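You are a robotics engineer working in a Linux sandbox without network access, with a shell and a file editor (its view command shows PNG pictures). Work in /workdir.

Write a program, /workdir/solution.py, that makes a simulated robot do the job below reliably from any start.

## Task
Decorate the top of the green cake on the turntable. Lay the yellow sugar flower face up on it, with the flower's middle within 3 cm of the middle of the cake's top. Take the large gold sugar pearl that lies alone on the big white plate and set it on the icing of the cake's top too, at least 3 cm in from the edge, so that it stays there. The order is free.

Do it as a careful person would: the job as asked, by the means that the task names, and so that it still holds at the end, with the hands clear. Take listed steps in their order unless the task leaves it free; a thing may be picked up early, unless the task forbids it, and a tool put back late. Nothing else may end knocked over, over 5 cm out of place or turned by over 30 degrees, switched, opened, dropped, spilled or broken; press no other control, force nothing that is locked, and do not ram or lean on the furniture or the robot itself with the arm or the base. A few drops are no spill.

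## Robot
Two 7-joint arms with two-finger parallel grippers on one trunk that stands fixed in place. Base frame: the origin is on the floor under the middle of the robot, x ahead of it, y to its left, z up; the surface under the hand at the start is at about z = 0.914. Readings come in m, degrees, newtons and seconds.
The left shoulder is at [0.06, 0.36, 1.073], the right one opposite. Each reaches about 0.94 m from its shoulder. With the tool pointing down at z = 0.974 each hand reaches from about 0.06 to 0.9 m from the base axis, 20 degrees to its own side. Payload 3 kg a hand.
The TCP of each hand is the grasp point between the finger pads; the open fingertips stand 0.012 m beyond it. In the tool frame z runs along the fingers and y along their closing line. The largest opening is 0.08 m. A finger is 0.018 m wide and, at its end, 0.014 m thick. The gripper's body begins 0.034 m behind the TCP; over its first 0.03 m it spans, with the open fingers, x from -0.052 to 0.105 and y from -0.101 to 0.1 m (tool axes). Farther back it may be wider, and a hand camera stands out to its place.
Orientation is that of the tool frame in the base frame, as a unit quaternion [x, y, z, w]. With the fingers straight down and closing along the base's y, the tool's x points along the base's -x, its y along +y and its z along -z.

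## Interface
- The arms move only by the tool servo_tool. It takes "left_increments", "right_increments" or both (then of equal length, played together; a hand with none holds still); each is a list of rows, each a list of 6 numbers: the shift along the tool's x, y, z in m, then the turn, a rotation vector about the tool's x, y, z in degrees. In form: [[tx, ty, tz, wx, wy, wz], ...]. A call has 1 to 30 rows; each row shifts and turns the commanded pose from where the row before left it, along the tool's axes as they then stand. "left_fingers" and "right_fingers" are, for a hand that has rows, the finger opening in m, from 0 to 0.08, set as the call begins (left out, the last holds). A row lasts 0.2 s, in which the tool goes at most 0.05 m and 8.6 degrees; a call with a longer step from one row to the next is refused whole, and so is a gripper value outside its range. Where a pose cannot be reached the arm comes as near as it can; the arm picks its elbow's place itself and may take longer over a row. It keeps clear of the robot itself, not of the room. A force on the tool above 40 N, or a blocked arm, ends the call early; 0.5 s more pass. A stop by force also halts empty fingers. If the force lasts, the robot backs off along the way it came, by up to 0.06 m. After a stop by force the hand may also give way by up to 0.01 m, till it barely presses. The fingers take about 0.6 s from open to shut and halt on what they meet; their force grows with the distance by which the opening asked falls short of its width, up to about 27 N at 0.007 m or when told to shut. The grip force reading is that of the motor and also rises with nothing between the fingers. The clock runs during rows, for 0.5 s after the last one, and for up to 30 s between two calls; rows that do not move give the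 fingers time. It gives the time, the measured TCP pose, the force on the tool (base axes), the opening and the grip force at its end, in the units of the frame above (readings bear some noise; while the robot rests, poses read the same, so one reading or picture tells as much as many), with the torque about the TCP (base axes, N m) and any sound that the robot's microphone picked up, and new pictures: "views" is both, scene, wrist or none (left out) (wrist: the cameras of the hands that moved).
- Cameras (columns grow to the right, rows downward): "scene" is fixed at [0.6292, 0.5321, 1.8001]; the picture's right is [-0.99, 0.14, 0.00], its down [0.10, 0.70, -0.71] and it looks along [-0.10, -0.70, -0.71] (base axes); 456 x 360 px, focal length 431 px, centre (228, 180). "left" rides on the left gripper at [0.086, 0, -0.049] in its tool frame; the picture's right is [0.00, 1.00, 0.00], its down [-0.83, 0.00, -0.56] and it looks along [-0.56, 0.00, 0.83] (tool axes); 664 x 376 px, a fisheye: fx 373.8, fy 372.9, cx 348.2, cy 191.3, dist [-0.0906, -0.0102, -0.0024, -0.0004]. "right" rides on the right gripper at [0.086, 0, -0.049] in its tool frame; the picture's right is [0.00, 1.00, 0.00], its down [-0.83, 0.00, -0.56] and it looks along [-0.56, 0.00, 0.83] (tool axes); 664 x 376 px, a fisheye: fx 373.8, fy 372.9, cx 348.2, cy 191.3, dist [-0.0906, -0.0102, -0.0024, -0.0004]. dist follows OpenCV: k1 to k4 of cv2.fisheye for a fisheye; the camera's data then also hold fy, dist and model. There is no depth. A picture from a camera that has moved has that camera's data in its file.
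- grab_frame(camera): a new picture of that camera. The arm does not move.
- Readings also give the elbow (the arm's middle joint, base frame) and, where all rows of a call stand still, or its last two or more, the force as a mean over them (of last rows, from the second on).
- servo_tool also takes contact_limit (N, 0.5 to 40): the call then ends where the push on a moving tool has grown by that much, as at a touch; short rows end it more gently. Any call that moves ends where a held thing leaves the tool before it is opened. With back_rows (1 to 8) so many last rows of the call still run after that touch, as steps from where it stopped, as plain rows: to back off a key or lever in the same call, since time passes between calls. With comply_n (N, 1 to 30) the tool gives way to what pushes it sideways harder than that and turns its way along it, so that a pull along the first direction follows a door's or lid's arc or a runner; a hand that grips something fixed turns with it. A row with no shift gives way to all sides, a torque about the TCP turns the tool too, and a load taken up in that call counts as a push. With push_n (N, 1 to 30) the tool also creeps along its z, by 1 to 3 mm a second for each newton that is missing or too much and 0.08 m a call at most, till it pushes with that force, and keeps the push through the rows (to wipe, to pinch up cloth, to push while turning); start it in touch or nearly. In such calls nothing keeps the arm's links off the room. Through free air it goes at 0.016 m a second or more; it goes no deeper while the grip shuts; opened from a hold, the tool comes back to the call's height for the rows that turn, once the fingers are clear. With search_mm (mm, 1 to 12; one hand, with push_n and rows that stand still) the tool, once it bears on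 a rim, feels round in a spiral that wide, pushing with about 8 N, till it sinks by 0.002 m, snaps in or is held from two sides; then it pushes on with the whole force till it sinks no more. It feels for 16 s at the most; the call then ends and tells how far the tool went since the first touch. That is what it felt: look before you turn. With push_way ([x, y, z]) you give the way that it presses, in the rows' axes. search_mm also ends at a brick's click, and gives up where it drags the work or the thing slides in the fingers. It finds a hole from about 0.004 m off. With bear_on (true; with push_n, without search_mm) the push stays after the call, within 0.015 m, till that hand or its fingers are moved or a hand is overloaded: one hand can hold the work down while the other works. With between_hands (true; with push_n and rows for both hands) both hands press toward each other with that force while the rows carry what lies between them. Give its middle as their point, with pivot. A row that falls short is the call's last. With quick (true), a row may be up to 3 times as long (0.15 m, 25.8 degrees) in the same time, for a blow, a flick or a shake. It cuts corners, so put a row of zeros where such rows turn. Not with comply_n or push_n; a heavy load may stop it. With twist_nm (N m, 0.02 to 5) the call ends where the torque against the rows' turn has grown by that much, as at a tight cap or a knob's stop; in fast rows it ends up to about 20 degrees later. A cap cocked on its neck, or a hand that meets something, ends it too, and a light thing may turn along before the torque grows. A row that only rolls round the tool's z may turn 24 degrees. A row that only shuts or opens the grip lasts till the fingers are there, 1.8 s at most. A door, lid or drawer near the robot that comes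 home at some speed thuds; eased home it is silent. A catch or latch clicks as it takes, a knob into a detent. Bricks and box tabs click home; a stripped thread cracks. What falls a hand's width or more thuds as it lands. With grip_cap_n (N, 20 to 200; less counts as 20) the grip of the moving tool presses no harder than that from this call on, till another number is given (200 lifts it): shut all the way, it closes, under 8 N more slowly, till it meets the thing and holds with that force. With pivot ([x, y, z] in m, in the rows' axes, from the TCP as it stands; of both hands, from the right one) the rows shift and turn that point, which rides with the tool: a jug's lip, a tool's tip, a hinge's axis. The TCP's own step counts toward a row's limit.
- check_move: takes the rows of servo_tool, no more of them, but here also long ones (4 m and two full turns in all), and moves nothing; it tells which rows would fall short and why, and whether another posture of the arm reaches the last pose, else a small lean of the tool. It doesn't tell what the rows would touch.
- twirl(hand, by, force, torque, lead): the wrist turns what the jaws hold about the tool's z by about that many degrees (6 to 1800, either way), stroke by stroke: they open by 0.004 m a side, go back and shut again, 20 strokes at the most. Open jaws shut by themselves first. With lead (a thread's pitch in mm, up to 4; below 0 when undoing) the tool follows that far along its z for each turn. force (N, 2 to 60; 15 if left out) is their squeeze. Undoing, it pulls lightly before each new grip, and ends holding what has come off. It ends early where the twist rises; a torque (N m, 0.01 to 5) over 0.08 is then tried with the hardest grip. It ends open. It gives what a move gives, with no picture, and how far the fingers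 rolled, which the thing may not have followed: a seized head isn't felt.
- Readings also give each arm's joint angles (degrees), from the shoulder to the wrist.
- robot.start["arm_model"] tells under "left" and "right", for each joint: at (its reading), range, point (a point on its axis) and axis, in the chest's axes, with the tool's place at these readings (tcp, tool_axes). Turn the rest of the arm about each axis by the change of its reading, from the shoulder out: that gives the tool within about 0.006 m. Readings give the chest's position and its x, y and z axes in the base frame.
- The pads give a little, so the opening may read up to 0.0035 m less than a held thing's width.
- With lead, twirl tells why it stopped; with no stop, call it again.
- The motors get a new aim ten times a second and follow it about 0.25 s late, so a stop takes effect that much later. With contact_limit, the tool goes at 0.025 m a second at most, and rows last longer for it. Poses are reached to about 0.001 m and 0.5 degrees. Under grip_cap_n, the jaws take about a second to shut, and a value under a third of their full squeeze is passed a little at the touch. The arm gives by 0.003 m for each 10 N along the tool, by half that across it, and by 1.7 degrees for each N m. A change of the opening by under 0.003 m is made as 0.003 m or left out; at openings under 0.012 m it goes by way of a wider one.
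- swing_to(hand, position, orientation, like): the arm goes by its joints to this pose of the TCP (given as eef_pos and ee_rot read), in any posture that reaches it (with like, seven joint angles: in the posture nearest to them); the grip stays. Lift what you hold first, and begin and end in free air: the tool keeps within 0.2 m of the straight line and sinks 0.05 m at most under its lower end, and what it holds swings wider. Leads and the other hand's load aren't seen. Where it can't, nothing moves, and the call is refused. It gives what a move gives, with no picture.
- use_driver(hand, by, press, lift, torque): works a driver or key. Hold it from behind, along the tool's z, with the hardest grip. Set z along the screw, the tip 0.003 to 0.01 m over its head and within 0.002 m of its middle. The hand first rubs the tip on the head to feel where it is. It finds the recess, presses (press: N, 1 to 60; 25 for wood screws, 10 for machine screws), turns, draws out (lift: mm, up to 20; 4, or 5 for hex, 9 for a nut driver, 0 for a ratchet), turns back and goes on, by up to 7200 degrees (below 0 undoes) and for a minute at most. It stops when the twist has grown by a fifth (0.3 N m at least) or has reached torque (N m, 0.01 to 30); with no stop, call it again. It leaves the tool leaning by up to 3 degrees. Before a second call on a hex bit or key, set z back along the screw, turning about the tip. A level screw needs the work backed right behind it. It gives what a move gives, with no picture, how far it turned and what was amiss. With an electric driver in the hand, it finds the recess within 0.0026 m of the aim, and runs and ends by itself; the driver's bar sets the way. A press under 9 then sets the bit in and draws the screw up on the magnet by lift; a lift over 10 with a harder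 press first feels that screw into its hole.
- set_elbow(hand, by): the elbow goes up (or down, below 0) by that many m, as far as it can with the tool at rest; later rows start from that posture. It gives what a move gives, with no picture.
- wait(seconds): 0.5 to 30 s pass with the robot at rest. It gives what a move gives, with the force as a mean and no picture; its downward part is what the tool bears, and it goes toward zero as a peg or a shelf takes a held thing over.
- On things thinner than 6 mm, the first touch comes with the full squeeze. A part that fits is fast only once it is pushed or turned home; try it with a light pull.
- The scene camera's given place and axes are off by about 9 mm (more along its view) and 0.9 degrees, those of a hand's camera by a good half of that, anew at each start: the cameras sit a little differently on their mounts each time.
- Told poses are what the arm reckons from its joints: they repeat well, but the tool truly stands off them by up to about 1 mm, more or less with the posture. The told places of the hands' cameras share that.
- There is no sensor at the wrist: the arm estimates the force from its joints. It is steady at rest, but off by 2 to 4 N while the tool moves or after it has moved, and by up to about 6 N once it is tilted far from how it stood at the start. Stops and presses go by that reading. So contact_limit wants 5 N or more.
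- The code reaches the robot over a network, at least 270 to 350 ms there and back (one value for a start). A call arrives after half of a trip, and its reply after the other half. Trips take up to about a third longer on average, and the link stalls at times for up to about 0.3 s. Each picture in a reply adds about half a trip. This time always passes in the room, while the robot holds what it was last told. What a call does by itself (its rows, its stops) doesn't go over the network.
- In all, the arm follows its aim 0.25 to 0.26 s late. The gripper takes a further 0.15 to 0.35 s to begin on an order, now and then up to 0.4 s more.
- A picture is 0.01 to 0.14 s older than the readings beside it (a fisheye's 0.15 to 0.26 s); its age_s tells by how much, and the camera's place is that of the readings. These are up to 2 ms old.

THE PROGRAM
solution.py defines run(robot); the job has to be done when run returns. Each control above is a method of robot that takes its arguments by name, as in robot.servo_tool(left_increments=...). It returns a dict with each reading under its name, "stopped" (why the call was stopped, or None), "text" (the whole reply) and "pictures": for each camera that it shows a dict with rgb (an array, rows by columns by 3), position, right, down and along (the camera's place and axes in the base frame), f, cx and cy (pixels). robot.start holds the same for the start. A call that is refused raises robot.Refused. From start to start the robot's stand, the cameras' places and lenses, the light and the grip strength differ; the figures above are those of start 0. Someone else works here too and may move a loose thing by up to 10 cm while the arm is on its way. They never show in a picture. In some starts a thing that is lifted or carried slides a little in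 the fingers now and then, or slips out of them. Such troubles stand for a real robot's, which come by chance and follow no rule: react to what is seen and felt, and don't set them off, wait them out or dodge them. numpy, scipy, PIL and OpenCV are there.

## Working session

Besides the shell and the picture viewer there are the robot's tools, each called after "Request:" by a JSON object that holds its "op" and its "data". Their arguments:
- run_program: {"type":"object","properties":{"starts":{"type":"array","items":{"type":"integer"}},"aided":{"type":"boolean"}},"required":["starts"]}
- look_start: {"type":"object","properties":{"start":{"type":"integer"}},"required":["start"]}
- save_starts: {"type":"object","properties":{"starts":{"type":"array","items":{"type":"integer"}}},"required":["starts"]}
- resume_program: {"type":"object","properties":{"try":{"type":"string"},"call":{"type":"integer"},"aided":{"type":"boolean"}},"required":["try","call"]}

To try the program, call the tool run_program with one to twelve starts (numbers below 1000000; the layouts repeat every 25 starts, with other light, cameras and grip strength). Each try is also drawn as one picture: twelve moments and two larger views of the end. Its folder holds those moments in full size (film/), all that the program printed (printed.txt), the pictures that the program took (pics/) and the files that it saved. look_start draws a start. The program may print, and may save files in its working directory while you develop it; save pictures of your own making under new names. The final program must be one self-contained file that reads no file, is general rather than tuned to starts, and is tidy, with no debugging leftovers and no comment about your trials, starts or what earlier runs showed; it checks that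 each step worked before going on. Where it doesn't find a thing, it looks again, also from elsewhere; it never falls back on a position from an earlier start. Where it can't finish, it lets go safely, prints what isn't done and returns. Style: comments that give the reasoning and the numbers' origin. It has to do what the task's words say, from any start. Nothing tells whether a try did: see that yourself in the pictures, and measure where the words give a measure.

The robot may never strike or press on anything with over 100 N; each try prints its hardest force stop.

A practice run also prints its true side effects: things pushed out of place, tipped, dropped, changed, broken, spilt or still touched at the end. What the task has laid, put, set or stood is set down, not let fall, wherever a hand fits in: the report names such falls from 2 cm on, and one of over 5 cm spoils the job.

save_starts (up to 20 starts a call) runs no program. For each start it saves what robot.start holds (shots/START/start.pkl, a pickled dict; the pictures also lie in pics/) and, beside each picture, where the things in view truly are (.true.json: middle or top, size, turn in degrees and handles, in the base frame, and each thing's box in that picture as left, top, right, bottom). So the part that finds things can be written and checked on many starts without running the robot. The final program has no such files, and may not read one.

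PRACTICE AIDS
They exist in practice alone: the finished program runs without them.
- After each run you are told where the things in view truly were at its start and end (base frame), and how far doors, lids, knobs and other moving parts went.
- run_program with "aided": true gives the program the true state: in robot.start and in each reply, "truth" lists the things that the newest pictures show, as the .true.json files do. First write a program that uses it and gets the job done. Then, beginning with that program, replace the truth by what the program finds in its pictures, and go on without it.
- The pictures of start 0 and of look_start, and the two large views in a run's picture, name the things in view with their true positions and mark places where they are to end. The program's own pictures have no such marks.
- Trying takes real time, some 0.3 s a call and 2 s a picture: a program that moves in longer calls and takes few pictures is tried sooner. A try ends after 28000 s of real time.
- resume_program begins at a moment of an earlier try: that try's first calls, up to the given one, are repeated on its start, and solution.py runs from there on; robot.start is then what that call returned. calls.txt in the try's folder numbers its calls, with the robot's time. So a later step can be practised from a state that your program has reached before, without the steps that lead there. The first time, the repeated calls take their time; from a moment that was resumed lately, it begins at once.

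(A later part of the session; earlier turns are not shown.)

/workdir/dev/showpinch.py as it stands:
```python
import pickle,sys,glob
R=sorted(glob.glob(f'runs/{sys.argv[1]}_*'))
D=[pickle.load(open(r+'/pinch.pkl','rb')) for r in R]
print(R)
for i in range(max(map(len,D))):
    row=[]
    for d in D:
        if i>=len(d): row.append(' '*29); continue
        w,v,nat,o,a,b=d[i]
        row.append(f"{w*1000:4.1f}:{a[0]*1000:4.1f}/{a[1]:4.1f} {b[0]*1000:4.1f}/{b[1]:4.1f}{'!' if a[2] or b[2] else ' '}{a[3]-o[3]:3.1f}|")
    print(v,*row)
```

Request:
{"op": "run_program", "data": {"starts": [17,4,1,11,13], "aided": true}}

```text
start 17: the program ran to its end; ended at 155 s after 104 calls; force stops 0; side effects: flower broken; picture: runs/013_start17/film.png
truly, at the start (base frame, m): yellow sugar flower middle [0.54, -0.05, 0.918], turned -90.0 degrees; cake top top [0.835, -0.097, 1.197], turned -90.0 degrees; large gold pearl middle [0.51, 0.16, 0.927], turned -90.0 degrees
truly, at the end (base frame, m): yellow sugar flower middle [0.54, -0.049, 0.918], turned -85.0 degrees; cake top top [0.835, -0.097, 1.197], turned -90.0 degrees; large gold pearl middle [0.51, 0.16, 0.927], turned -90.0 degrees; pink icing comb middle [0.63, -0.2, 0.915], turned -90.0 degrees; small paint bowl middle [0.678, 0.079, 0.937], turned -90.0 degrees; side plate middle [0.51, 0.16, 0.924], turned -90.0 degrees; cake turntable middle [0.831, -0.105, 0.968], turned -90.0 degrees; turntable platter middle [0.831, -0.105, 1.037], turned to 0.0 degrees (shut 0.0, open 360.0); cake board middle [0.832, -0.099, 1.045], turned -90.0 degrees; green cake middle [0.835, -0.097, 1.122], turned -90.0 degrees; wide black brush bristles middle [0.62, 0.299, 0.92], turned to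 0.4 degrees (shut 0.0, open 55.0); wooden paint brush middle [0.841, 0.214, 0.918], turned -156.0 degrees; white pearl dish middle [0.665, -0.44, 0.924], turned -90.0 degrees; wide black brush middle [0.614, 0.388, 0.919], turned -86.0 degrees
truly, parts that move: turntable platter turns from 0 (shut) to 360 (open) degrees: 0 at the start, 0 to 0 on the way, 0 at the end; wooden paint brush bristles turns from 0 (shut) to 55 (open) degrees: 0.3 at the start, 0.3 to 0.3 on the way, 0.3 at the end; third wall cupboard cupboard door turns from 0 (shut) to 94 (open) degrees: 0 at the start, 0 to 0 on the way, 0 at the end; wide black brush bristles turns from 0 (shut) to 55 (open) degrees: 0.4 at the start, 0.4 to 0.4 on the way, 0.4 at the end; fine red brush bristles turns from 0 (shut) to 55 (open) degrees: 0.3 at the start, 0.3 to 0.3 on the way, 0.3 at the end; top tool cabinet drawer slides from 0 (shut) to 475 (open) mm: 0 at the start, 0 to 0 on the way, 0 at the end

start 4: the program ran to its end; ended at 146 s after 104 calls; force stops 0; side effects: flower broken; picture: runs/013_start4/film.png
truly, at the start (base frame, m): yellow sugar flower middle [0.49, -0.1, 0.918], turned -90.0 degrees; cake top top [0.785, -0.146, 1.197], turned -90.0 degrees
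truly, at the end (base frame, m): yellow sugar flower middle [0.488, -0.099, 0.918], turned -88.0 degrees; large gold pearl middle [0.46, 0.11, 0.927], turned -90.0 degrees; pink icing comb middle [0.58, -0.25, 0.915], turned -90.0 degrees; small paint bowl middle [0.628, 0.03, 0.937], turned -90.0 degrees; side plate middle [0.46, 0.11, 0.924], turned -90.0 degrees; cake turntable middle [0.781, -0.155, 0.968], turned -90.0 degrees; turntable platter middle [0.781, -0.155, 1.037], turned to 0.0 degrees (shut 0.0, open 360.0); cake board middle [0.782, -0.149, 1.045], turned -90.0 degrees; green cake middle [0.785, -0.146, 1.122], turned -90.0 degrees; wide black brush bristles middle [0.57, 0.249, 0.92], turned to 0.4 degrees (shut 0.0, open 55.0); wooden paint brush middle [0.791, 0.164, 0.918], turned -156.0 degrees; white pearl dish middle [0.615, -0.49, 0.924], turned -90.0 degrees; wide black brush middle [0.564, 0.339, 0.919], turned -86.0 degrees
truly, parts that move: turntable platter turns from 0 (shut) to 360 (open) degrees: 0 at the start, 0 to 0 on the way, 0 at the end; wooden paint brush bristles turns from 0 (shut) to 55 (open) degrees: 0.3 at the start, 0.3 to 0.3 on the way, 0.3 at the end; third wall cupboard cupboard door turns from 0 (shut) to 94 (open) degrees: 0 at the start, 0 to 0 on the way, 0 at the end; wide black brush bristles turns from 0 (shut) to 55 (open) degrees: 0.4 at the start, 0.4 to 0.4 on the way, 0.4 at the end; fine red brush bristles turns from 0 (shut) to 55 (open) degrees: 0.3 at the start, 0.3 to 0.3 on the way, 0.3 at the end; top tool cabinet drawer slides from 0 (shut) to 475 (open) mm: 0 at the start, 0 to 0 on the way, 0 at the end

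start 1: the program crashed; ended at 111 s after 78 calls; force stops 0; side effects: none; picture: runs/013_start1/film.png
truly, at the start (base frame, m): yellow sugar flower middle [0.49, -0.1, 0.918], turned -90.0 degrees; cake top top [0.785, -0.147, 1.197], turned -90.0 degrees; large gold pearl middle [0.46, 0.11, 0.927], turned -90.0 degrees
truly, at the end (base frame, m): yellow sugar flower middle [0.439, -0.066, 0.918], turned -104.0 degrees; cake top top [0.785, -0.147, 1.197], turned -90.0 degrees; large gold pearl middle [0.46, 0.11, 0.927], turned -90.0 degrees; pink icing comb middle [0.58, -0.25, 0.915], turned -90.0 degrees; small paint bowl middle [0.628, 0.029, 0.937], turned -90.0 degrees; side plate middle [0.46, 0.11, 0.924], turned -90.0 degrees; cake turntable middle [0.781, -0.155, 0.968], turned -90.0 degrees; turntable platter middle [0.781, -0.155, 1.037], turned to 0.0 degrees (shut 0.0, open 360.0); cake board middle [0.782, -0.149, 1.045], turned -90.0 degrees; green cake middle [0.785, -0.147, 1.122], turned -90.0 degrees; wide black brush bristles middle [0.57, 0.249, 0.92], turned to 0.4 degrees (shut 0.0, open 55.0); wooden paint brush middle [0.791, 0.164, 0.918], turned -156.0 degrees; white pearl dish middle [0.615, -0.49, 0.924], turned -90.0 degrees; wide black brush middle [0.564, 0.338, 0.919], turned -86.0 degrees
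truly, parts that move: turntable platter turns from 0 (shut) to 360 (open) degrees: 0 at the start, 0 to 0 on the way, 0 at the end; third wall cupboard cupboard door turns from 0 (shut) to 94 (open) degrees: 0 at the start, 0 to 0 on the way, 0 at the end; wide black brush bristles turns from 0 (shut) to 55 (open) degrees: 0.4 at the start, 0.4 to 0.4 on the way, 0.4 at the end; fine red brush bristles turns from 0 (shut) to 55 (open) degrees: 0.3 at the start, 0.3 to 0.3 on the way, 0.3 at the end; wooden paint brush bristles turns from 0 (shut) to 55 (open) degrees: 0.3 at the start, 0.3 to 0.3 on the way, 0.3 at the end; top tool cabinet drawer slides from 0 (shut) to 475 (open) mm: 0 at the start, 0 to 0 on the way, 0 at the end
Traceback (most recent call last):
  File "solution.py", line 788, in run
    try: _r2(robot)
         ~~~^^^^^^^
  File "solution.py", line 759, in run
    try: _run(spy)
         ~~~~^^^^^
  File "solution.py", line 722, in run
    Decorator(robot).decorate()
    ~~~~~~~~~~~~~~~~~~~~~~~~~^^
  File "solution.py", line 718, in decorate
    self.attempt(lambda: self.put(thing, self.pick(thing)))
    ~~~~~~~~~~~~^^^^^^^^^^^^^^^^^^^^^^^^^^^^^^^^^^^^^^^^^^^
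  File "solution.py", line 690, in attempt
    return step()
  File "solution.py", line 718, in <lambda>
    self.attempt(lambda: self.put(thing, self.pick(thing)))
                                         ~~~~~~~~~^^^^^^^
  File "solution.py", line 658, in pick
    if not self.arm.pinch(thing):
           ~~~~~~~~~~~~~~^^^^^^^
  File "solution.py", line 778, in pinch
    a=one(rows,w); b=one([Z])
  File "solution.py", line 767, in one
    r=self.robot._r.servo_tool(right_increments=rows, **k)
Refused: -1.4090548927471643e-05 is not a number from 0 to 0.08

start 11: the program ran to its end; ended at 154 s after 104 calls; force stops 0; side effects: flower broken; picture: runs/013_start11/film.png
truly, at the start (base frame, m): yellow sugar flower middle [0.49, -0.15, 0.918], turned -90.0 degrees; cake top top [0.785, -0.197, 1.197], turned -90.0 degrees; large gold pearl middle [0.46, 0.06, 0.927], turned -90.0 degrees; green cake middle [0.785, -0.197, 1.122], turned -90.0 degrees; side plate middle [0.46, 0.06, 0.924], turned -90.0 degrees
truly, at the end (base frame, m): yellow sugar flower middle [0.489, -0.152, 0.918], turned -86.0 degrees; cake top top [0.785, -0.197, 1.197], turned -90.0 degrees; large gold pearl middle [0.46, 0.06, 0.927], turned -90.0 degrees; pink icing comb middle [0.58, -0.3, 0.915], turned -90.0 degrees; small paint bowl middle [0.628, -0.021, 0.937], turned -90.0 degrees; side plate middle [0.46, 0.06, 0.924], turned -90.0 degrees; cake turntable middle [0.781, -0.205, 0.968], turned -90.0 degrees; turntable platter middle [0.781, -0.205, 1.037], turned to 0.0 degrees (shut 0.0, open 360.0); cake board middle [0.782, -0.199, 1.045], turned -90.0 degrees; green cake middle [0.785, -0.197, 1.122], turned -90.0 degrees; wide black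 brush bristles middle [0.57, 0.199, 0.92], turned to 0.4 degrees (shut 0.0, open 55.0); wooden paint brush middle [0.791, 0.114, 0.918], turned -156.0 degrees; white pearl dish middle [0.615, -0.54, 0.924], turned -90.0 degrees; wide black brush middle [0.564, 0.288, 0.919], turned -86.0 degrees
truly, parts that move: turntable platter turns from 0 (shut) to 360 (open) degrees: 0 at the start, 0 to 0 on the way, 0 at the end; third wall cupboard cupboard door turns from 0 (shut) to 94 (open) degrees: 0 at the start, 0 to 0 on the way, 0 at the end; wide black brush bristles turns from 0 (shut) to 55 (open) degrees: 0.4 at the start, 0.4 to 0.4 on the way, 0.4 at the end; fine red brush bristles turns from 0 (shut) to 55 (open) degrees: 0.3 at the start, 0.3 to 0.3 on the way, 0.3 at the end; wooden paint brush bristles turns from 0 (shut) to 55 (open) degrees: 0.3 at the start, 0.3 to 0.3 on the way, 0.3 at the end; top tool cabinet drawer slides from 0 (shut) to 475 (open) mm: 0 at the start, 0 to 0 on the way, 0 at the end

start 13: the program ran to its end; ended at 149 s after 104 calls; force stops 0; side effects: flower broken; picture: runs/013_start13/film.png
truly, at the start (base frame, m): yellow sugar flower middle [0.49, -0.1, 0.918], turned -90.0 degrees; cake top top [0.785, -0.146, 1.197], turned -90.0 degrees; large gold pearl middle [0.46, 0.11, 0.927], turned -90.0 degrees
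truly, at the end (base frame, m): yellow sugar flower middle [0.491, -0.101, 0.918], turned -88.0 degrees; cake top top [0.785, -0.146, 1.197], turned -90.0 degrees; large gold pearl middle [0.46, 0.11, 0.927], turned -90.0 degrees; pink icing comb middle [0.58, -0.25, 0.915], turned -90.0 degrees; small paint bowl middle [0.628, 0.03, 0.937], turned -90.0 degrees; side plate middle [0.46, 0.11, 0.924], turned -90.0 degrees; cake turntable middle [0.781, -0.155, 0.968], turned -90.0 degrees; turntable platter middle [0.781, -0.155, 1.037], turned to 0.0 degrees (shut 0.0, open 360.0); cake board middle [0.782, -0.149, 1.045], turned -90.0 degrees; wooden paint brush bristles middle [0.712, 0.13, 0.918], turned to 0.3 degrees (shut 0.0, open 55.0); green cake middle [0.785, -0.146, 1.122], turned -90.0 degrees; wide black brush bristles middle [0.57, 0.249, 0.92], turned to 0.4 degrees (shut 0.0, open 55.0); wooden paint brush middle [0.791, 0.164, 0.918], turned -156.0 degrees; white pearl dish middle [0.615, -0.49, 0.924], turned -90.0 degrees; wide black brush middle [0.564, 0.339, 0.919], turned -86.0 degrees
truly, parts that move: turntable platter turns from 0 (shut) to 360 (open) degrees: 0 at the start, 0 to 0 on the way, 0 at the end; wooden paint brush bristles turns from 0 (shut) to 55 (open) degrees: 0.3 at the start, 0.3 to 0.3 on the way, 0.3 at the end; third wall cupboard cupboard door turns from 0 (shut) to 94 (open) degrees: 0 at the start, 0 to 0 on the way, 0 at the end; wide black brush bristles turns from 0 (shut) to 55 (open) degrees: 0.4 at the start, 0.4 to 0.4 on the way, 0.4 at the end; fine red brush bristles turns from 0 (shut) to 55 (open) degrees: 0.3 at the start, 0.3 to 0.3 on the way, 0.3 at the end; top tool cabinet drawer slides from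 0 (shut) to 475 (open) mm: 0 at the start, 0 to 0 on the way, 0 at the end
```

```bash
cd /workdir; python3 dev/showpinch.py 013
```

```text
Traceback (most recent call last):
  File "/workdir/dev/showpinch.py", line 3, in <module>
    D=[pickle.load(open(r+'/pinch.pkl','rb')) for r in R]
                   ~~~~^^^^^^^^^^^^^^^^^^^^^
FileNotFoundError: [Errno 2] No such file or directory: 'runs/013_start1/pinch.pkl'
```

```bash
cd /workdir && ls && ls runs | tail -30 && cat dev/build.sh && cat dev/showpinch.py && cat /tmp/exp.py
```

```text
common.py
dev
dev_v2
pics
runs
shots
solution.py
start0
008_start13
008_start14
008_start15
008_start16
008_start17
008_start4
008_start6
008_start8
008_start9
009_start17
010_start17
011_start1
011_start10
011_start11
011_start13
011_start17
011_start4
011_start6
011_start9
012_start1
012_start10
012_start11
012_start13
012_start17
012_start4
013_start1
013_start11
013_start13
013_start17
013_start4
#!/bin/sh
cd /workdir
cat dev/p1_head.py dev/p2_see.py dev/p3_move.py dev/p4_job.py > dev/prog.py
if [ "$1" = final ]; then cp dev/prog.py solution.py; else cat dev/prog.py dev/p9_log.py > solution.py; fi
python3 -c "import ast;ast.parse(open('solution.py').read())"
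import pickle,sys,glob
R=sorted(glob.glob(f'runs/{sys.argv[1]}_*'))
D=[pickle.load(open(r+'/pinch.pkl','rb')) for r in R]
print(R)
for i in range(max(map(len,D))):
    row=[]
    for d in D:
        if i>=len(d): row.append(' '*29); continue
        w,v,nat,o,a,b=d[i]
        row.append(f"{w*1000:4.1f}:{a[0]*1000:4.1f}/{a[1]:4.1f} {b[0]*1000:4.1f}/{b[1]:4.1f}{'!' if a[2] or b[2] else ' '}{a[3]-o[3]:3.1f}|")
    print(v,*row)

class Done(Exception): pass
def pinch(self, thing):
    Z=[0]*6
    def one(rows, w=None, **k):
        if w is not None: k['right_fingers']=float(w)
        r=self.robot._r.servo_tool(right_increments=rows, **k)
        return (r['right_width'], r['right_grasp_force'], bool(r['stopped']), r['clock'])
    X=lambda d:[d,0,0,0,0,0]
    Y=lambda d:[0,0,0,0,0,d]
    out=[]; nat=0.0317
    rng=np.random.default_rng(int(abs(self.robot.start['left_eef_pos'][0])*1e4))
    for i in range(27):
        v=i//9
        w=nat-rng.uniform(0.0014,0.0024)
        o=one([X(-0.0006)] if v==0 else [Z], w+0.008)
        rows=[[X(0.0006)],[Y(1),Y(-1),Y(1),Y(-1),Y(0.5),Y(-0.5),Y(0.2),Y(-0.2)],[Z]*8][v]
        a=one(rows,w); b=one([Z])
        out.append((float(w),v,nat,o,a,b))
        if b[1]<0.6: nat=min(nat,b[0])
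        elif b[1]<8: nat=b[0]+b[1]/2900
    pickle.dump(out, open('pinch.pkl','wb'))
    one([Z],0.05)
    raise Done
Arm.pinch=pinch
_r2=run
def run(robot):
    try: _r2(robot)
    except Done: pass
```

```bash
cd /workdir && cat dev/p1_head.py dev/p2_see.py
```

```text
"""Lay the yellow sugar flower and the large gold pearl on top of the green cake.

The right hand does the work, guided by its own camera; the left one stands aside.
1. The camera's seat on the hand is calibrated from several views of the pearl.
2. The cake's middle, radius and height are fitted to its outline.
3. Each decoration is found, pinched, carried in under the wall cupboard with the hand leaning
   back, lowered until the icing is felt, let go, and then measured where it lies.
Lengths are in m and angles in degrees, in the base frame unless a comment says otherwise.
"""
from dataclasses import dataclass

import cv2
import numpy as np
from scipy import ndimage
from scipy.optimize import least_squares
from scipy.spatial.transform import Rotation

# From the robot's description.
COUNTER_Z = 0.914
SHOULDER = np.array([0.06, -0.36, 1.073])
CAMERA_SEAT = np.array([0.086, 0.0, -0.049])                     # tool frame
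CAMERA_AXES = Rotation.from_euler("y", -34.1, degrees=True).as_matrix() @ np.array(
    [[0.0, -1.0, 0.0], [1.0, 0.0, 0.0], [0.0, 0.0, 1.0]])         # columns: right, down, along
HEEL = np.array([0.009, 0.0, 0.012])   # tool frame: the fingertip's lowest edge when leaning back
UP = np.array([0.0, 0.0, 1.0])

# The cake's surroundings, measured in pictures against the middle of its top.
PLATTER_TOP = -0.154       # the turntable's platter
PLATTER_OVERHANG = 0.058   # beyond the cake's side; the cake is not quite centred on it
CUPBOARD_FRONT = -0.016    # along x: the wall cupboard's doors reach past the cake's middle
CUPBOARD_BOTTOM = 0.187
HANDLES_FRONT = -0.06      # its handles stand out farther, ...
HANDLES_BOTTOM = 0.205
HANDLES_SIDE = -0.13       # ... from this far to the right of the cake's middle on


@dataclass(frozen=True)
class Decoration:
    name: str
    radius: float
    height: float
    seen_height: float   # of its visible outline, over what it lies on
    touch_width: float   # the finger reading at which the pads begin to touch it
    pick_lean: float
    place_lean: float


# Sizes as measured. At the place leans the wrist clears the cupboard by about 0.025. The pick
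# leans come as near to them as keeps the hand's camera over a plate's rim (0.02 high), so that
# the flower arrives almost level.
FLOWER = Decoration("flower", 0.016, 0.008, 0.006, 0.0317, 20.0, 27.0)
PEARL = Decoration("pearl", 0.007, 0.014, 0.007, 0.014, 14.0, 19.0)


class Setback(Exception):
    """A step did not work out; looking again and starting over may mend it."""


class CannotFinish(Exception):
    """There is no point in another attempt."""


def norm(vector):
    return np.linalg.norm(vector, axis=-1)


def unit(vector):
    return vector / np.linalg.norm(vector, axis=-1, keepdims=True)


def heading(yaw):
    return np.array([np.cos(np.radians(yaw)), np.sin(np.radians(yaw)), 0.0])


def bearing(point):
    """The yaw at which the right arm points at a place."""
    return np.degrees(np.arctan2(point[1] - SHOULDER[1], point[0] - SHOULDER[0]))


def attitude(yaw, lean):
    """Tool axes with the closing line level and the fingers tipped forward by `lean`."""
    return Rotation.from_euler("ZY", [yaw, 180.0 - lean], degrees=True).as_matrix()


def viewpoint(target, distance, yaw, lean, right=0.0, down=0.0):
    """Tool pose that shows `target` at these angles off the picture's centre."""
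    axes = attitude(yaw, lean)
    sight = unit(np.array([np.tan(np.radians(right)), np.tan(np.radians(down)), 1.0]))
    return target - axes @ (distance * CAMERA_AXES @ sight + CAMERA_SEAT), axes


def meeting_point(origins, rays):
    """The point nearest to all rays, and its greatest distance from any of them."""
    across = [np.eye(3) - np.outer(ray, ray) for ray in rays]
    point = np.linalg.solve(sum(across), sum(a @ o for a, o in zip(across, origins)))
    return point, max(norm(a @ (point - o)) for a, o in zip(across, origins))


# ---------------------------------------------------------------- seeing

def white_of(picture):
    """A camera's colour cast: most of what it sees at the start is white counter and wall."""
    pixels = picture["rgb"].reshape(-1, 3).astype(np.float32)
    pixels = pixels[(pixels.min(axis=1) > 50) & (pixels.max(axis=1) < 248)]
    return np.median(pixels / pixels.mean(axis=1, keepdims=True), axis=0)


class View:
    """One picture, white-balanced, with its camera's geometry."""

    def __init__(self, picture, white, seat_error=None):
        self.centre = np.array([picture["cx"], picture["cy"]])
        self.focal = np.array([picture["f"], picture.get("fy", picture["f"])])
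        self.fisheye = picture["dist"] if picture.get("model") == "fisheye" else None
        self.told_origin = np.array(picture["position"], float)
        self.told_axes = np.column_stack([picture[k] for k in ("right", "down", "along")])
        self.reseat(np.zeros(6) if seat_error is None else seat_error)
        rgb = cv2.GaussianBlur(picture["rgb"].astype(np.float32) / white, (0, 0), 0.7)
        red, green, blue = cv2.split(rgb)
        # Colour ratios do not change with shade; the 12 keeps the grain of dark pixels out.
        # Flower and pearl: warmth about 0.5, greenness -0.15. Icing: 0.3 and +0.18. White: 0, 0.
        self.light = (red + green) / 2
        self.warmth = (self.light - blue) / (self.light + 12)
        self.greenness = (green - red) / (green + 12)

    def reseat(self, seat_error):
        """Apply the camera's offset on its mount (shift, rotation vector; camera axes)."""
        self.origin = self.told_origin + self.told_axes @ seat_error[:3]
        self.axes = self.told_axes @ Rotation.from_rotvec(seat_error[3:]).as_matrix()

    def _bent(self, angle):
        return angle * np.polyval([*self.fisheye[::-1], 1.0], angle ** 2)

    def pixels(self, points):
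        local = (points - self.origin) @ self.axes
        off_axis = np.maximum(norm(local[..., :2]), 1e-9)
        angle = np.minimum(np.arctan2(off_axis, local[..., 2]), 1.4)
        radius = np.tan(angle) if self.fisheye is None else self._bent(angle)
        return self.centre + self.focal * local[..., :2] * (radius / off_axis)[..., None]

    def rays(self, pixels):
        flat = (pixels - self.centre) / self.focal
        radius = np.maximum(norm(flat), 1e-9)
        angles = np.linspace(0.0, 1.4, 500)
        angle = np.interp(radius, np.tan(angles) if self.fisheye is None else self._bent(angles),
                          angles)
        sideways = flat * (np.sin(angle) / radius)[..., None]
        return np.concatenate([sideways, np.cos(angle)[..., None]], axis=-1) @ self.axes.T

    def on_level(self, rays, z):
        return self.origin + rays * ((z - self.origin[2]) / rays[..., 2])[..., None]

    def sample(self, image, points):
        """The image's values at a grid of points in space; NaN outside the picture."""
        return cv2.remap(image, self.pixels(points).astype(np.float32), None, cv2.INTER_LINEAR,
                         borderValue=np.nan)

    def inside(self, pixels, margin):
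        size = np.array(self.light.shape[::-1])
        return np.all((pixels >= margin) & (pixels < size - margin), axis=-1)

    def gold(self):
        """Yellow or gold, as against icing (greener) and orange paint or pink (redder)."""
        return (self.warmth > 0.17) & (self.greenness > -0.45) & (self.greenness < 0.06)

    def cake_outline(self):
        """Pixels along the edge of the largest green patch, or None if there is no large one."""
        green = ((self.greenness > 0.07) & (self.warmth > 0.1)).astype(np.uint8)
        green = cv2.morphologyEx(green, cv2.MORPH_OPEN, np.ones((5, 5), np.uint8))
        contours, _ = cv2.findContours(green, cv2.RETR_EXTERNAL, cv2.CHAIN_APPROX_NONE)
        largest = max(contours, key=cv2.contourArea, default=None)
        if largest is None or cv2.contourArea(largest) < 1500:   # 0.2 wide at 2 m; no sponge is
            return None
        return largest[:, 0].astype(float)


@dataclass
class Cake:
    top: np.ndarray      # the middle of its top
    radius: float

    def support(self, view, ray):
        """Height of what a ray lands on: the cake's top, the platter or the counter."""
        for z, radius in ((self.top[2], self.radius),
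                          (self.top[2] + PLATTER_TOP, self.radius + PLATTER_OVERHANG)):
            if view.origin[2] > z and self.off_middle(view.on_level(ray, z)) < radius:
                return z
        return COUNTER_Z

    def off_middle(self, point):
        return norm(point[..., :2] - self.top[:2])

    def carries(self, point):
        return self.off_middle(point) < self.radius and point[2] > self.top[2] - 0.02


def cake_tangents(view):
    """Outward normals of planes through a hand's camera that graze the cake's sides or top rim."""
    outline = view.cake_outline()
    if outline is None:
        return np.empty((0, 3))
    rays = view.rays(outline)
    # The fingers hide what lies over 17 degrees down the picture; 3 are spare for the mount.
    local = rays @ view.axes
    down = np.degrees(np.arctan2(local[:, 1], local[:, 2]))
    framed = view.inside(outline, 4)

    # Seen from the camera's level, upright planes are the left and right bounds of the outline.
    ahead = unit(rays.mean(axis=0) * [1, 1, 0])
    side = np.cross(ahead, UP)
    angles = np.radians(np.linspace(0, 180, 61))
    outward = np.outer(np.cos(angles), side) + np.outer(np.sin(angles), UP)
    extent = (rays / (rays @ ahead)[:, None]) @ outward.T
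    touch = extent.argmax(axis=0)
    usable = framed[touch] & (down[touch] < 14)
    usable[[0, -1]] = framed[touch[[0, -1]]]   # any bit of an upright side will do for these
    return unit(outward - extent.max(axis=0)[:, None] * ahead)[usable]


def fit_cake(views, known=None):
    """The upright cylinder that all tangent planes touch; of a `known` one only the place.

    Returns None if the pictures do not show enough of the cake, or nothing of that shape.
    """
    normals = [cake_tangents(view) for view in views]
    offsets = np.concatenate([n @ view.origin for n, view in zip(normals, views)])
    normals = np.vstack(normals)
    system = np.column_stack([normals, norm(normals[:, :2])])      # times (x, y, z, radius)
    if known:
        offsets = offsets - system[:, 2:] @ [known.top[2], known.radius]
        system = system[:, :2]
    if len(system) < system.shape[1] or np.linalg.svd(system, compute_uv=False)[-1] < 0.25:
        return None
    fit = least_squares(lambda p: system @ p - offsets,
                        np.linalg.lstsq(system, offsets, rcond=None)[0],
                        loss="soft_l1", f_scale=0.001)
    if np.median(np.abs(fit.fun)) > 0.002:
        return None
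    x, y, z, radius = [*fit.x, known.top[2], known.radius] if known else fit.x
    return Cake(np.array([x, y, z]), radius)


def spot(view, thing, cake):
    """Places where the picture may show the decoration, the likeliest first."""
    labels, count = ndimage.label(view.gold())
    found = []
    for index, box in enumerate(ndimage.find_objects(labels), 1):
        rows, columns = np.nonzero(ndimage.binary_fill_holes(labels[box] == index))
        if len(rows) < 6:
            continue
        rows, columns = rows + box[0].start, columns + box[1].start
        rays = view.rays(np.column_stack([columns, rows]))
        ray = unit(rays.mean(axis=0))
        if ray[2] > -0.25:
            continue
        place = view.on_level(ray, cake.support(view, ray) + thing.seen_height)
        # A disc's radius is twice the standard deviation of its points along an axis.
        spread = np.sqrt(np.maximum(np.linalg.eigvalsh(np.cov(rays.T)), 1e-12))
        short, long = 2 * spread[1:] * norm(place - view.origin) / thing.radius
        # The flower looks flatter from the side; blur swells or wears down a far pearl.
        if thing is FLOWER:
            fits = 0.75 < long < 1.3 and short > 0.55 * -ray[2] \
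                and np.median(view.warmth[rows, columns]) > 0.36
        else:
            fits = 0.55 < long < 1.4 and short > 0.6 * long
        if fits and np.median(view.greenness[rows, columns]) > -0.25:   # a paint stain has -0.3
            found.append((abs(np.log(long)) + 3 * clutter(view, place, thing.radius), place))
    return [place for _, place in sorted(found, key=lambda entry: entry[0])]


def polar_grid(centre, first, second, radii, count=90):
    angles = np.linspace(0, 2 * np.pi, count, endpoint=False)
    spokes = np.outer(np.cos(angles), first) + np.outer(np.sin(angles), second)
    return angles, centre + spokes[:, None, :] * radii[None, :, None]


def clutter(view, place, radius):
    """The share of the directions round a thing in which something else lies within 0.03."""
    _, ring = polar_grid(place, heading(0), heading(90), np.linspace(0.007, 0.03, 8) + radius, 36)
    light, warmth = np.log(view.sample(view.light, ring) + 12), view.sample(view.warmth, ring)
    seen = ~np.isnan(light).any(axis=1)
    if seen.sum() < 12:
        return 1.0
    light, warmth = light[seen], warmth[seen]
    # Shadows fade by under 12 % in one such step of 3 mm; the edges of things are sharper.
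    return np.mean((np.abs(warmth - np.median(warmth)) > 0.1).any(axis=1)
                   | (np.abs(np.diff(light, axis=1)) > 0.12).any(axis=1))


def edge_radii(view, grid, radii):
    """Along each spoke of a polar grid, the last place that differs in colour from the ground."""
    colour = np.dstack([view.sample(view.warmth, grid), view.sample(view.greenness, grid)])
    if np.isnan(colour[:, :len(radii) * 3 // 4]).any():
        return None
    contrast = np.nan_to_num(norm(colour - np.nanmedian(colour[:, -6:], axis=(0, 1))))
    level = max(np.median(contrast[:, :len(radii) // 3]) / 2, 0.08)
    patches, _ = ndimage.label(contrast > level)
    joined = np.isin(patches, patches[:, :len(radii) // 4]) & (patches > 0)
    last = np.minimum(len(radii) - 1 - joined[:, ::-1].argmax(axis=1), len(radii) - 2)
    inner, outer = (contrast[np.arange(len(last)), last + step] for step in (0, 1))
    share = np.clip((inner - level) / np.maximum(inner - outer, 1e-6), 0, 1)
    return radii[last] + share * (radii[1] - radii[0])


@dataclass
class Sighting:
    view: View
    place: np.ndarray        # on the line of sight, at the assumed height
    radius: float            # as it looks at that distance
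    petal_yaw: float = 0.0   # the direction of one of the flower's five petals

    @property
    def ray(self):
        return unit(self.place - self.view.origin)


def measure(view, thing, place):
    """Fit the outline of a decoration near `place`; None if it has not the right shape."""
    radii = np.linspace(0.0, 1.8 * thing.radius, 48)
    for _ in range(3):
        if thing is FLOWER:          # its outline lies level, a ball's faces the camera
            first, second = heading(0), heading(90)
        else:
            first = unit(np.cross(place - view.origin, view.axes[:, 1]))
            second = unit(np.cross(place - view.origin, first))
        angles, grid = polar_grid(place, first, second, radii)
        edge = edge_radii(view, grid, radii)
        if edge is None:
            return None
        waves = np.column_stack([np.ones_like(angles)] + [
            wave(order * angles) for order in ((1, 5) if thing is FLOWER else (1,))
            for wave in (np.cos, np.sin)])
        fit = least_squares(lambda p: (waves @ p - edge) / thing.radius,
                            np.linalg.lstsq(waves, edge, rcond=None)[0],
                            loss="cauchy", f_scale=0.06, x_scale=0.001)
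        middle = place + fit.x[1] * first + fit.x[2] * second
        place = view.on_level(unit(middle - view.origin), place[2])
    if np.median(np.abs(fit.fun)) > 0.1 or not 0.7 < fit.x[0] / thing.radius < 1.25:
        return None
    petal_yaw = np.degrees(np.arctan2(fit.x[4], fit.x[3])) / 5 if thing is FLOWER else 0.0
    return Sighting(view, place, fit.x[0], petal_yaw)


def fit_seat(sightings):
    """The camera's offset on its mount that makes all sightings of one ball meet in a point.

    Returns the offset, the point and the greatest distance of a line of sight from it.
    """
    local = [s.ray @ s.view.axes for s in sightings]

    def misses(values):
        turn = Rotation.from_rotvec(values[3:6])
        return np.array([
            np.cross((values[6:] - s.view.told_origin) @ s.view.told_axes - values[:3],
                     turn.apply(ray)) for s, ray in zip(sightings, local)])

    # A line of sight is good to about 0.3 mm; the mount to 5 mm and 0.5 degrees, as described.
    usual = np.array([0.005] * 3 + [np.radians(0.5)] * 3)
    fit = least_squares(lambda v: np.r_[misses(v).ravel() / 0.0003, v[:6] / usual],
                        np.r_[np.zeros(6), sightings[0].place], x_scale=0.005)
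    return fit.x[:6], fit.x[6:], norm(misses(fit.x)).max()
```

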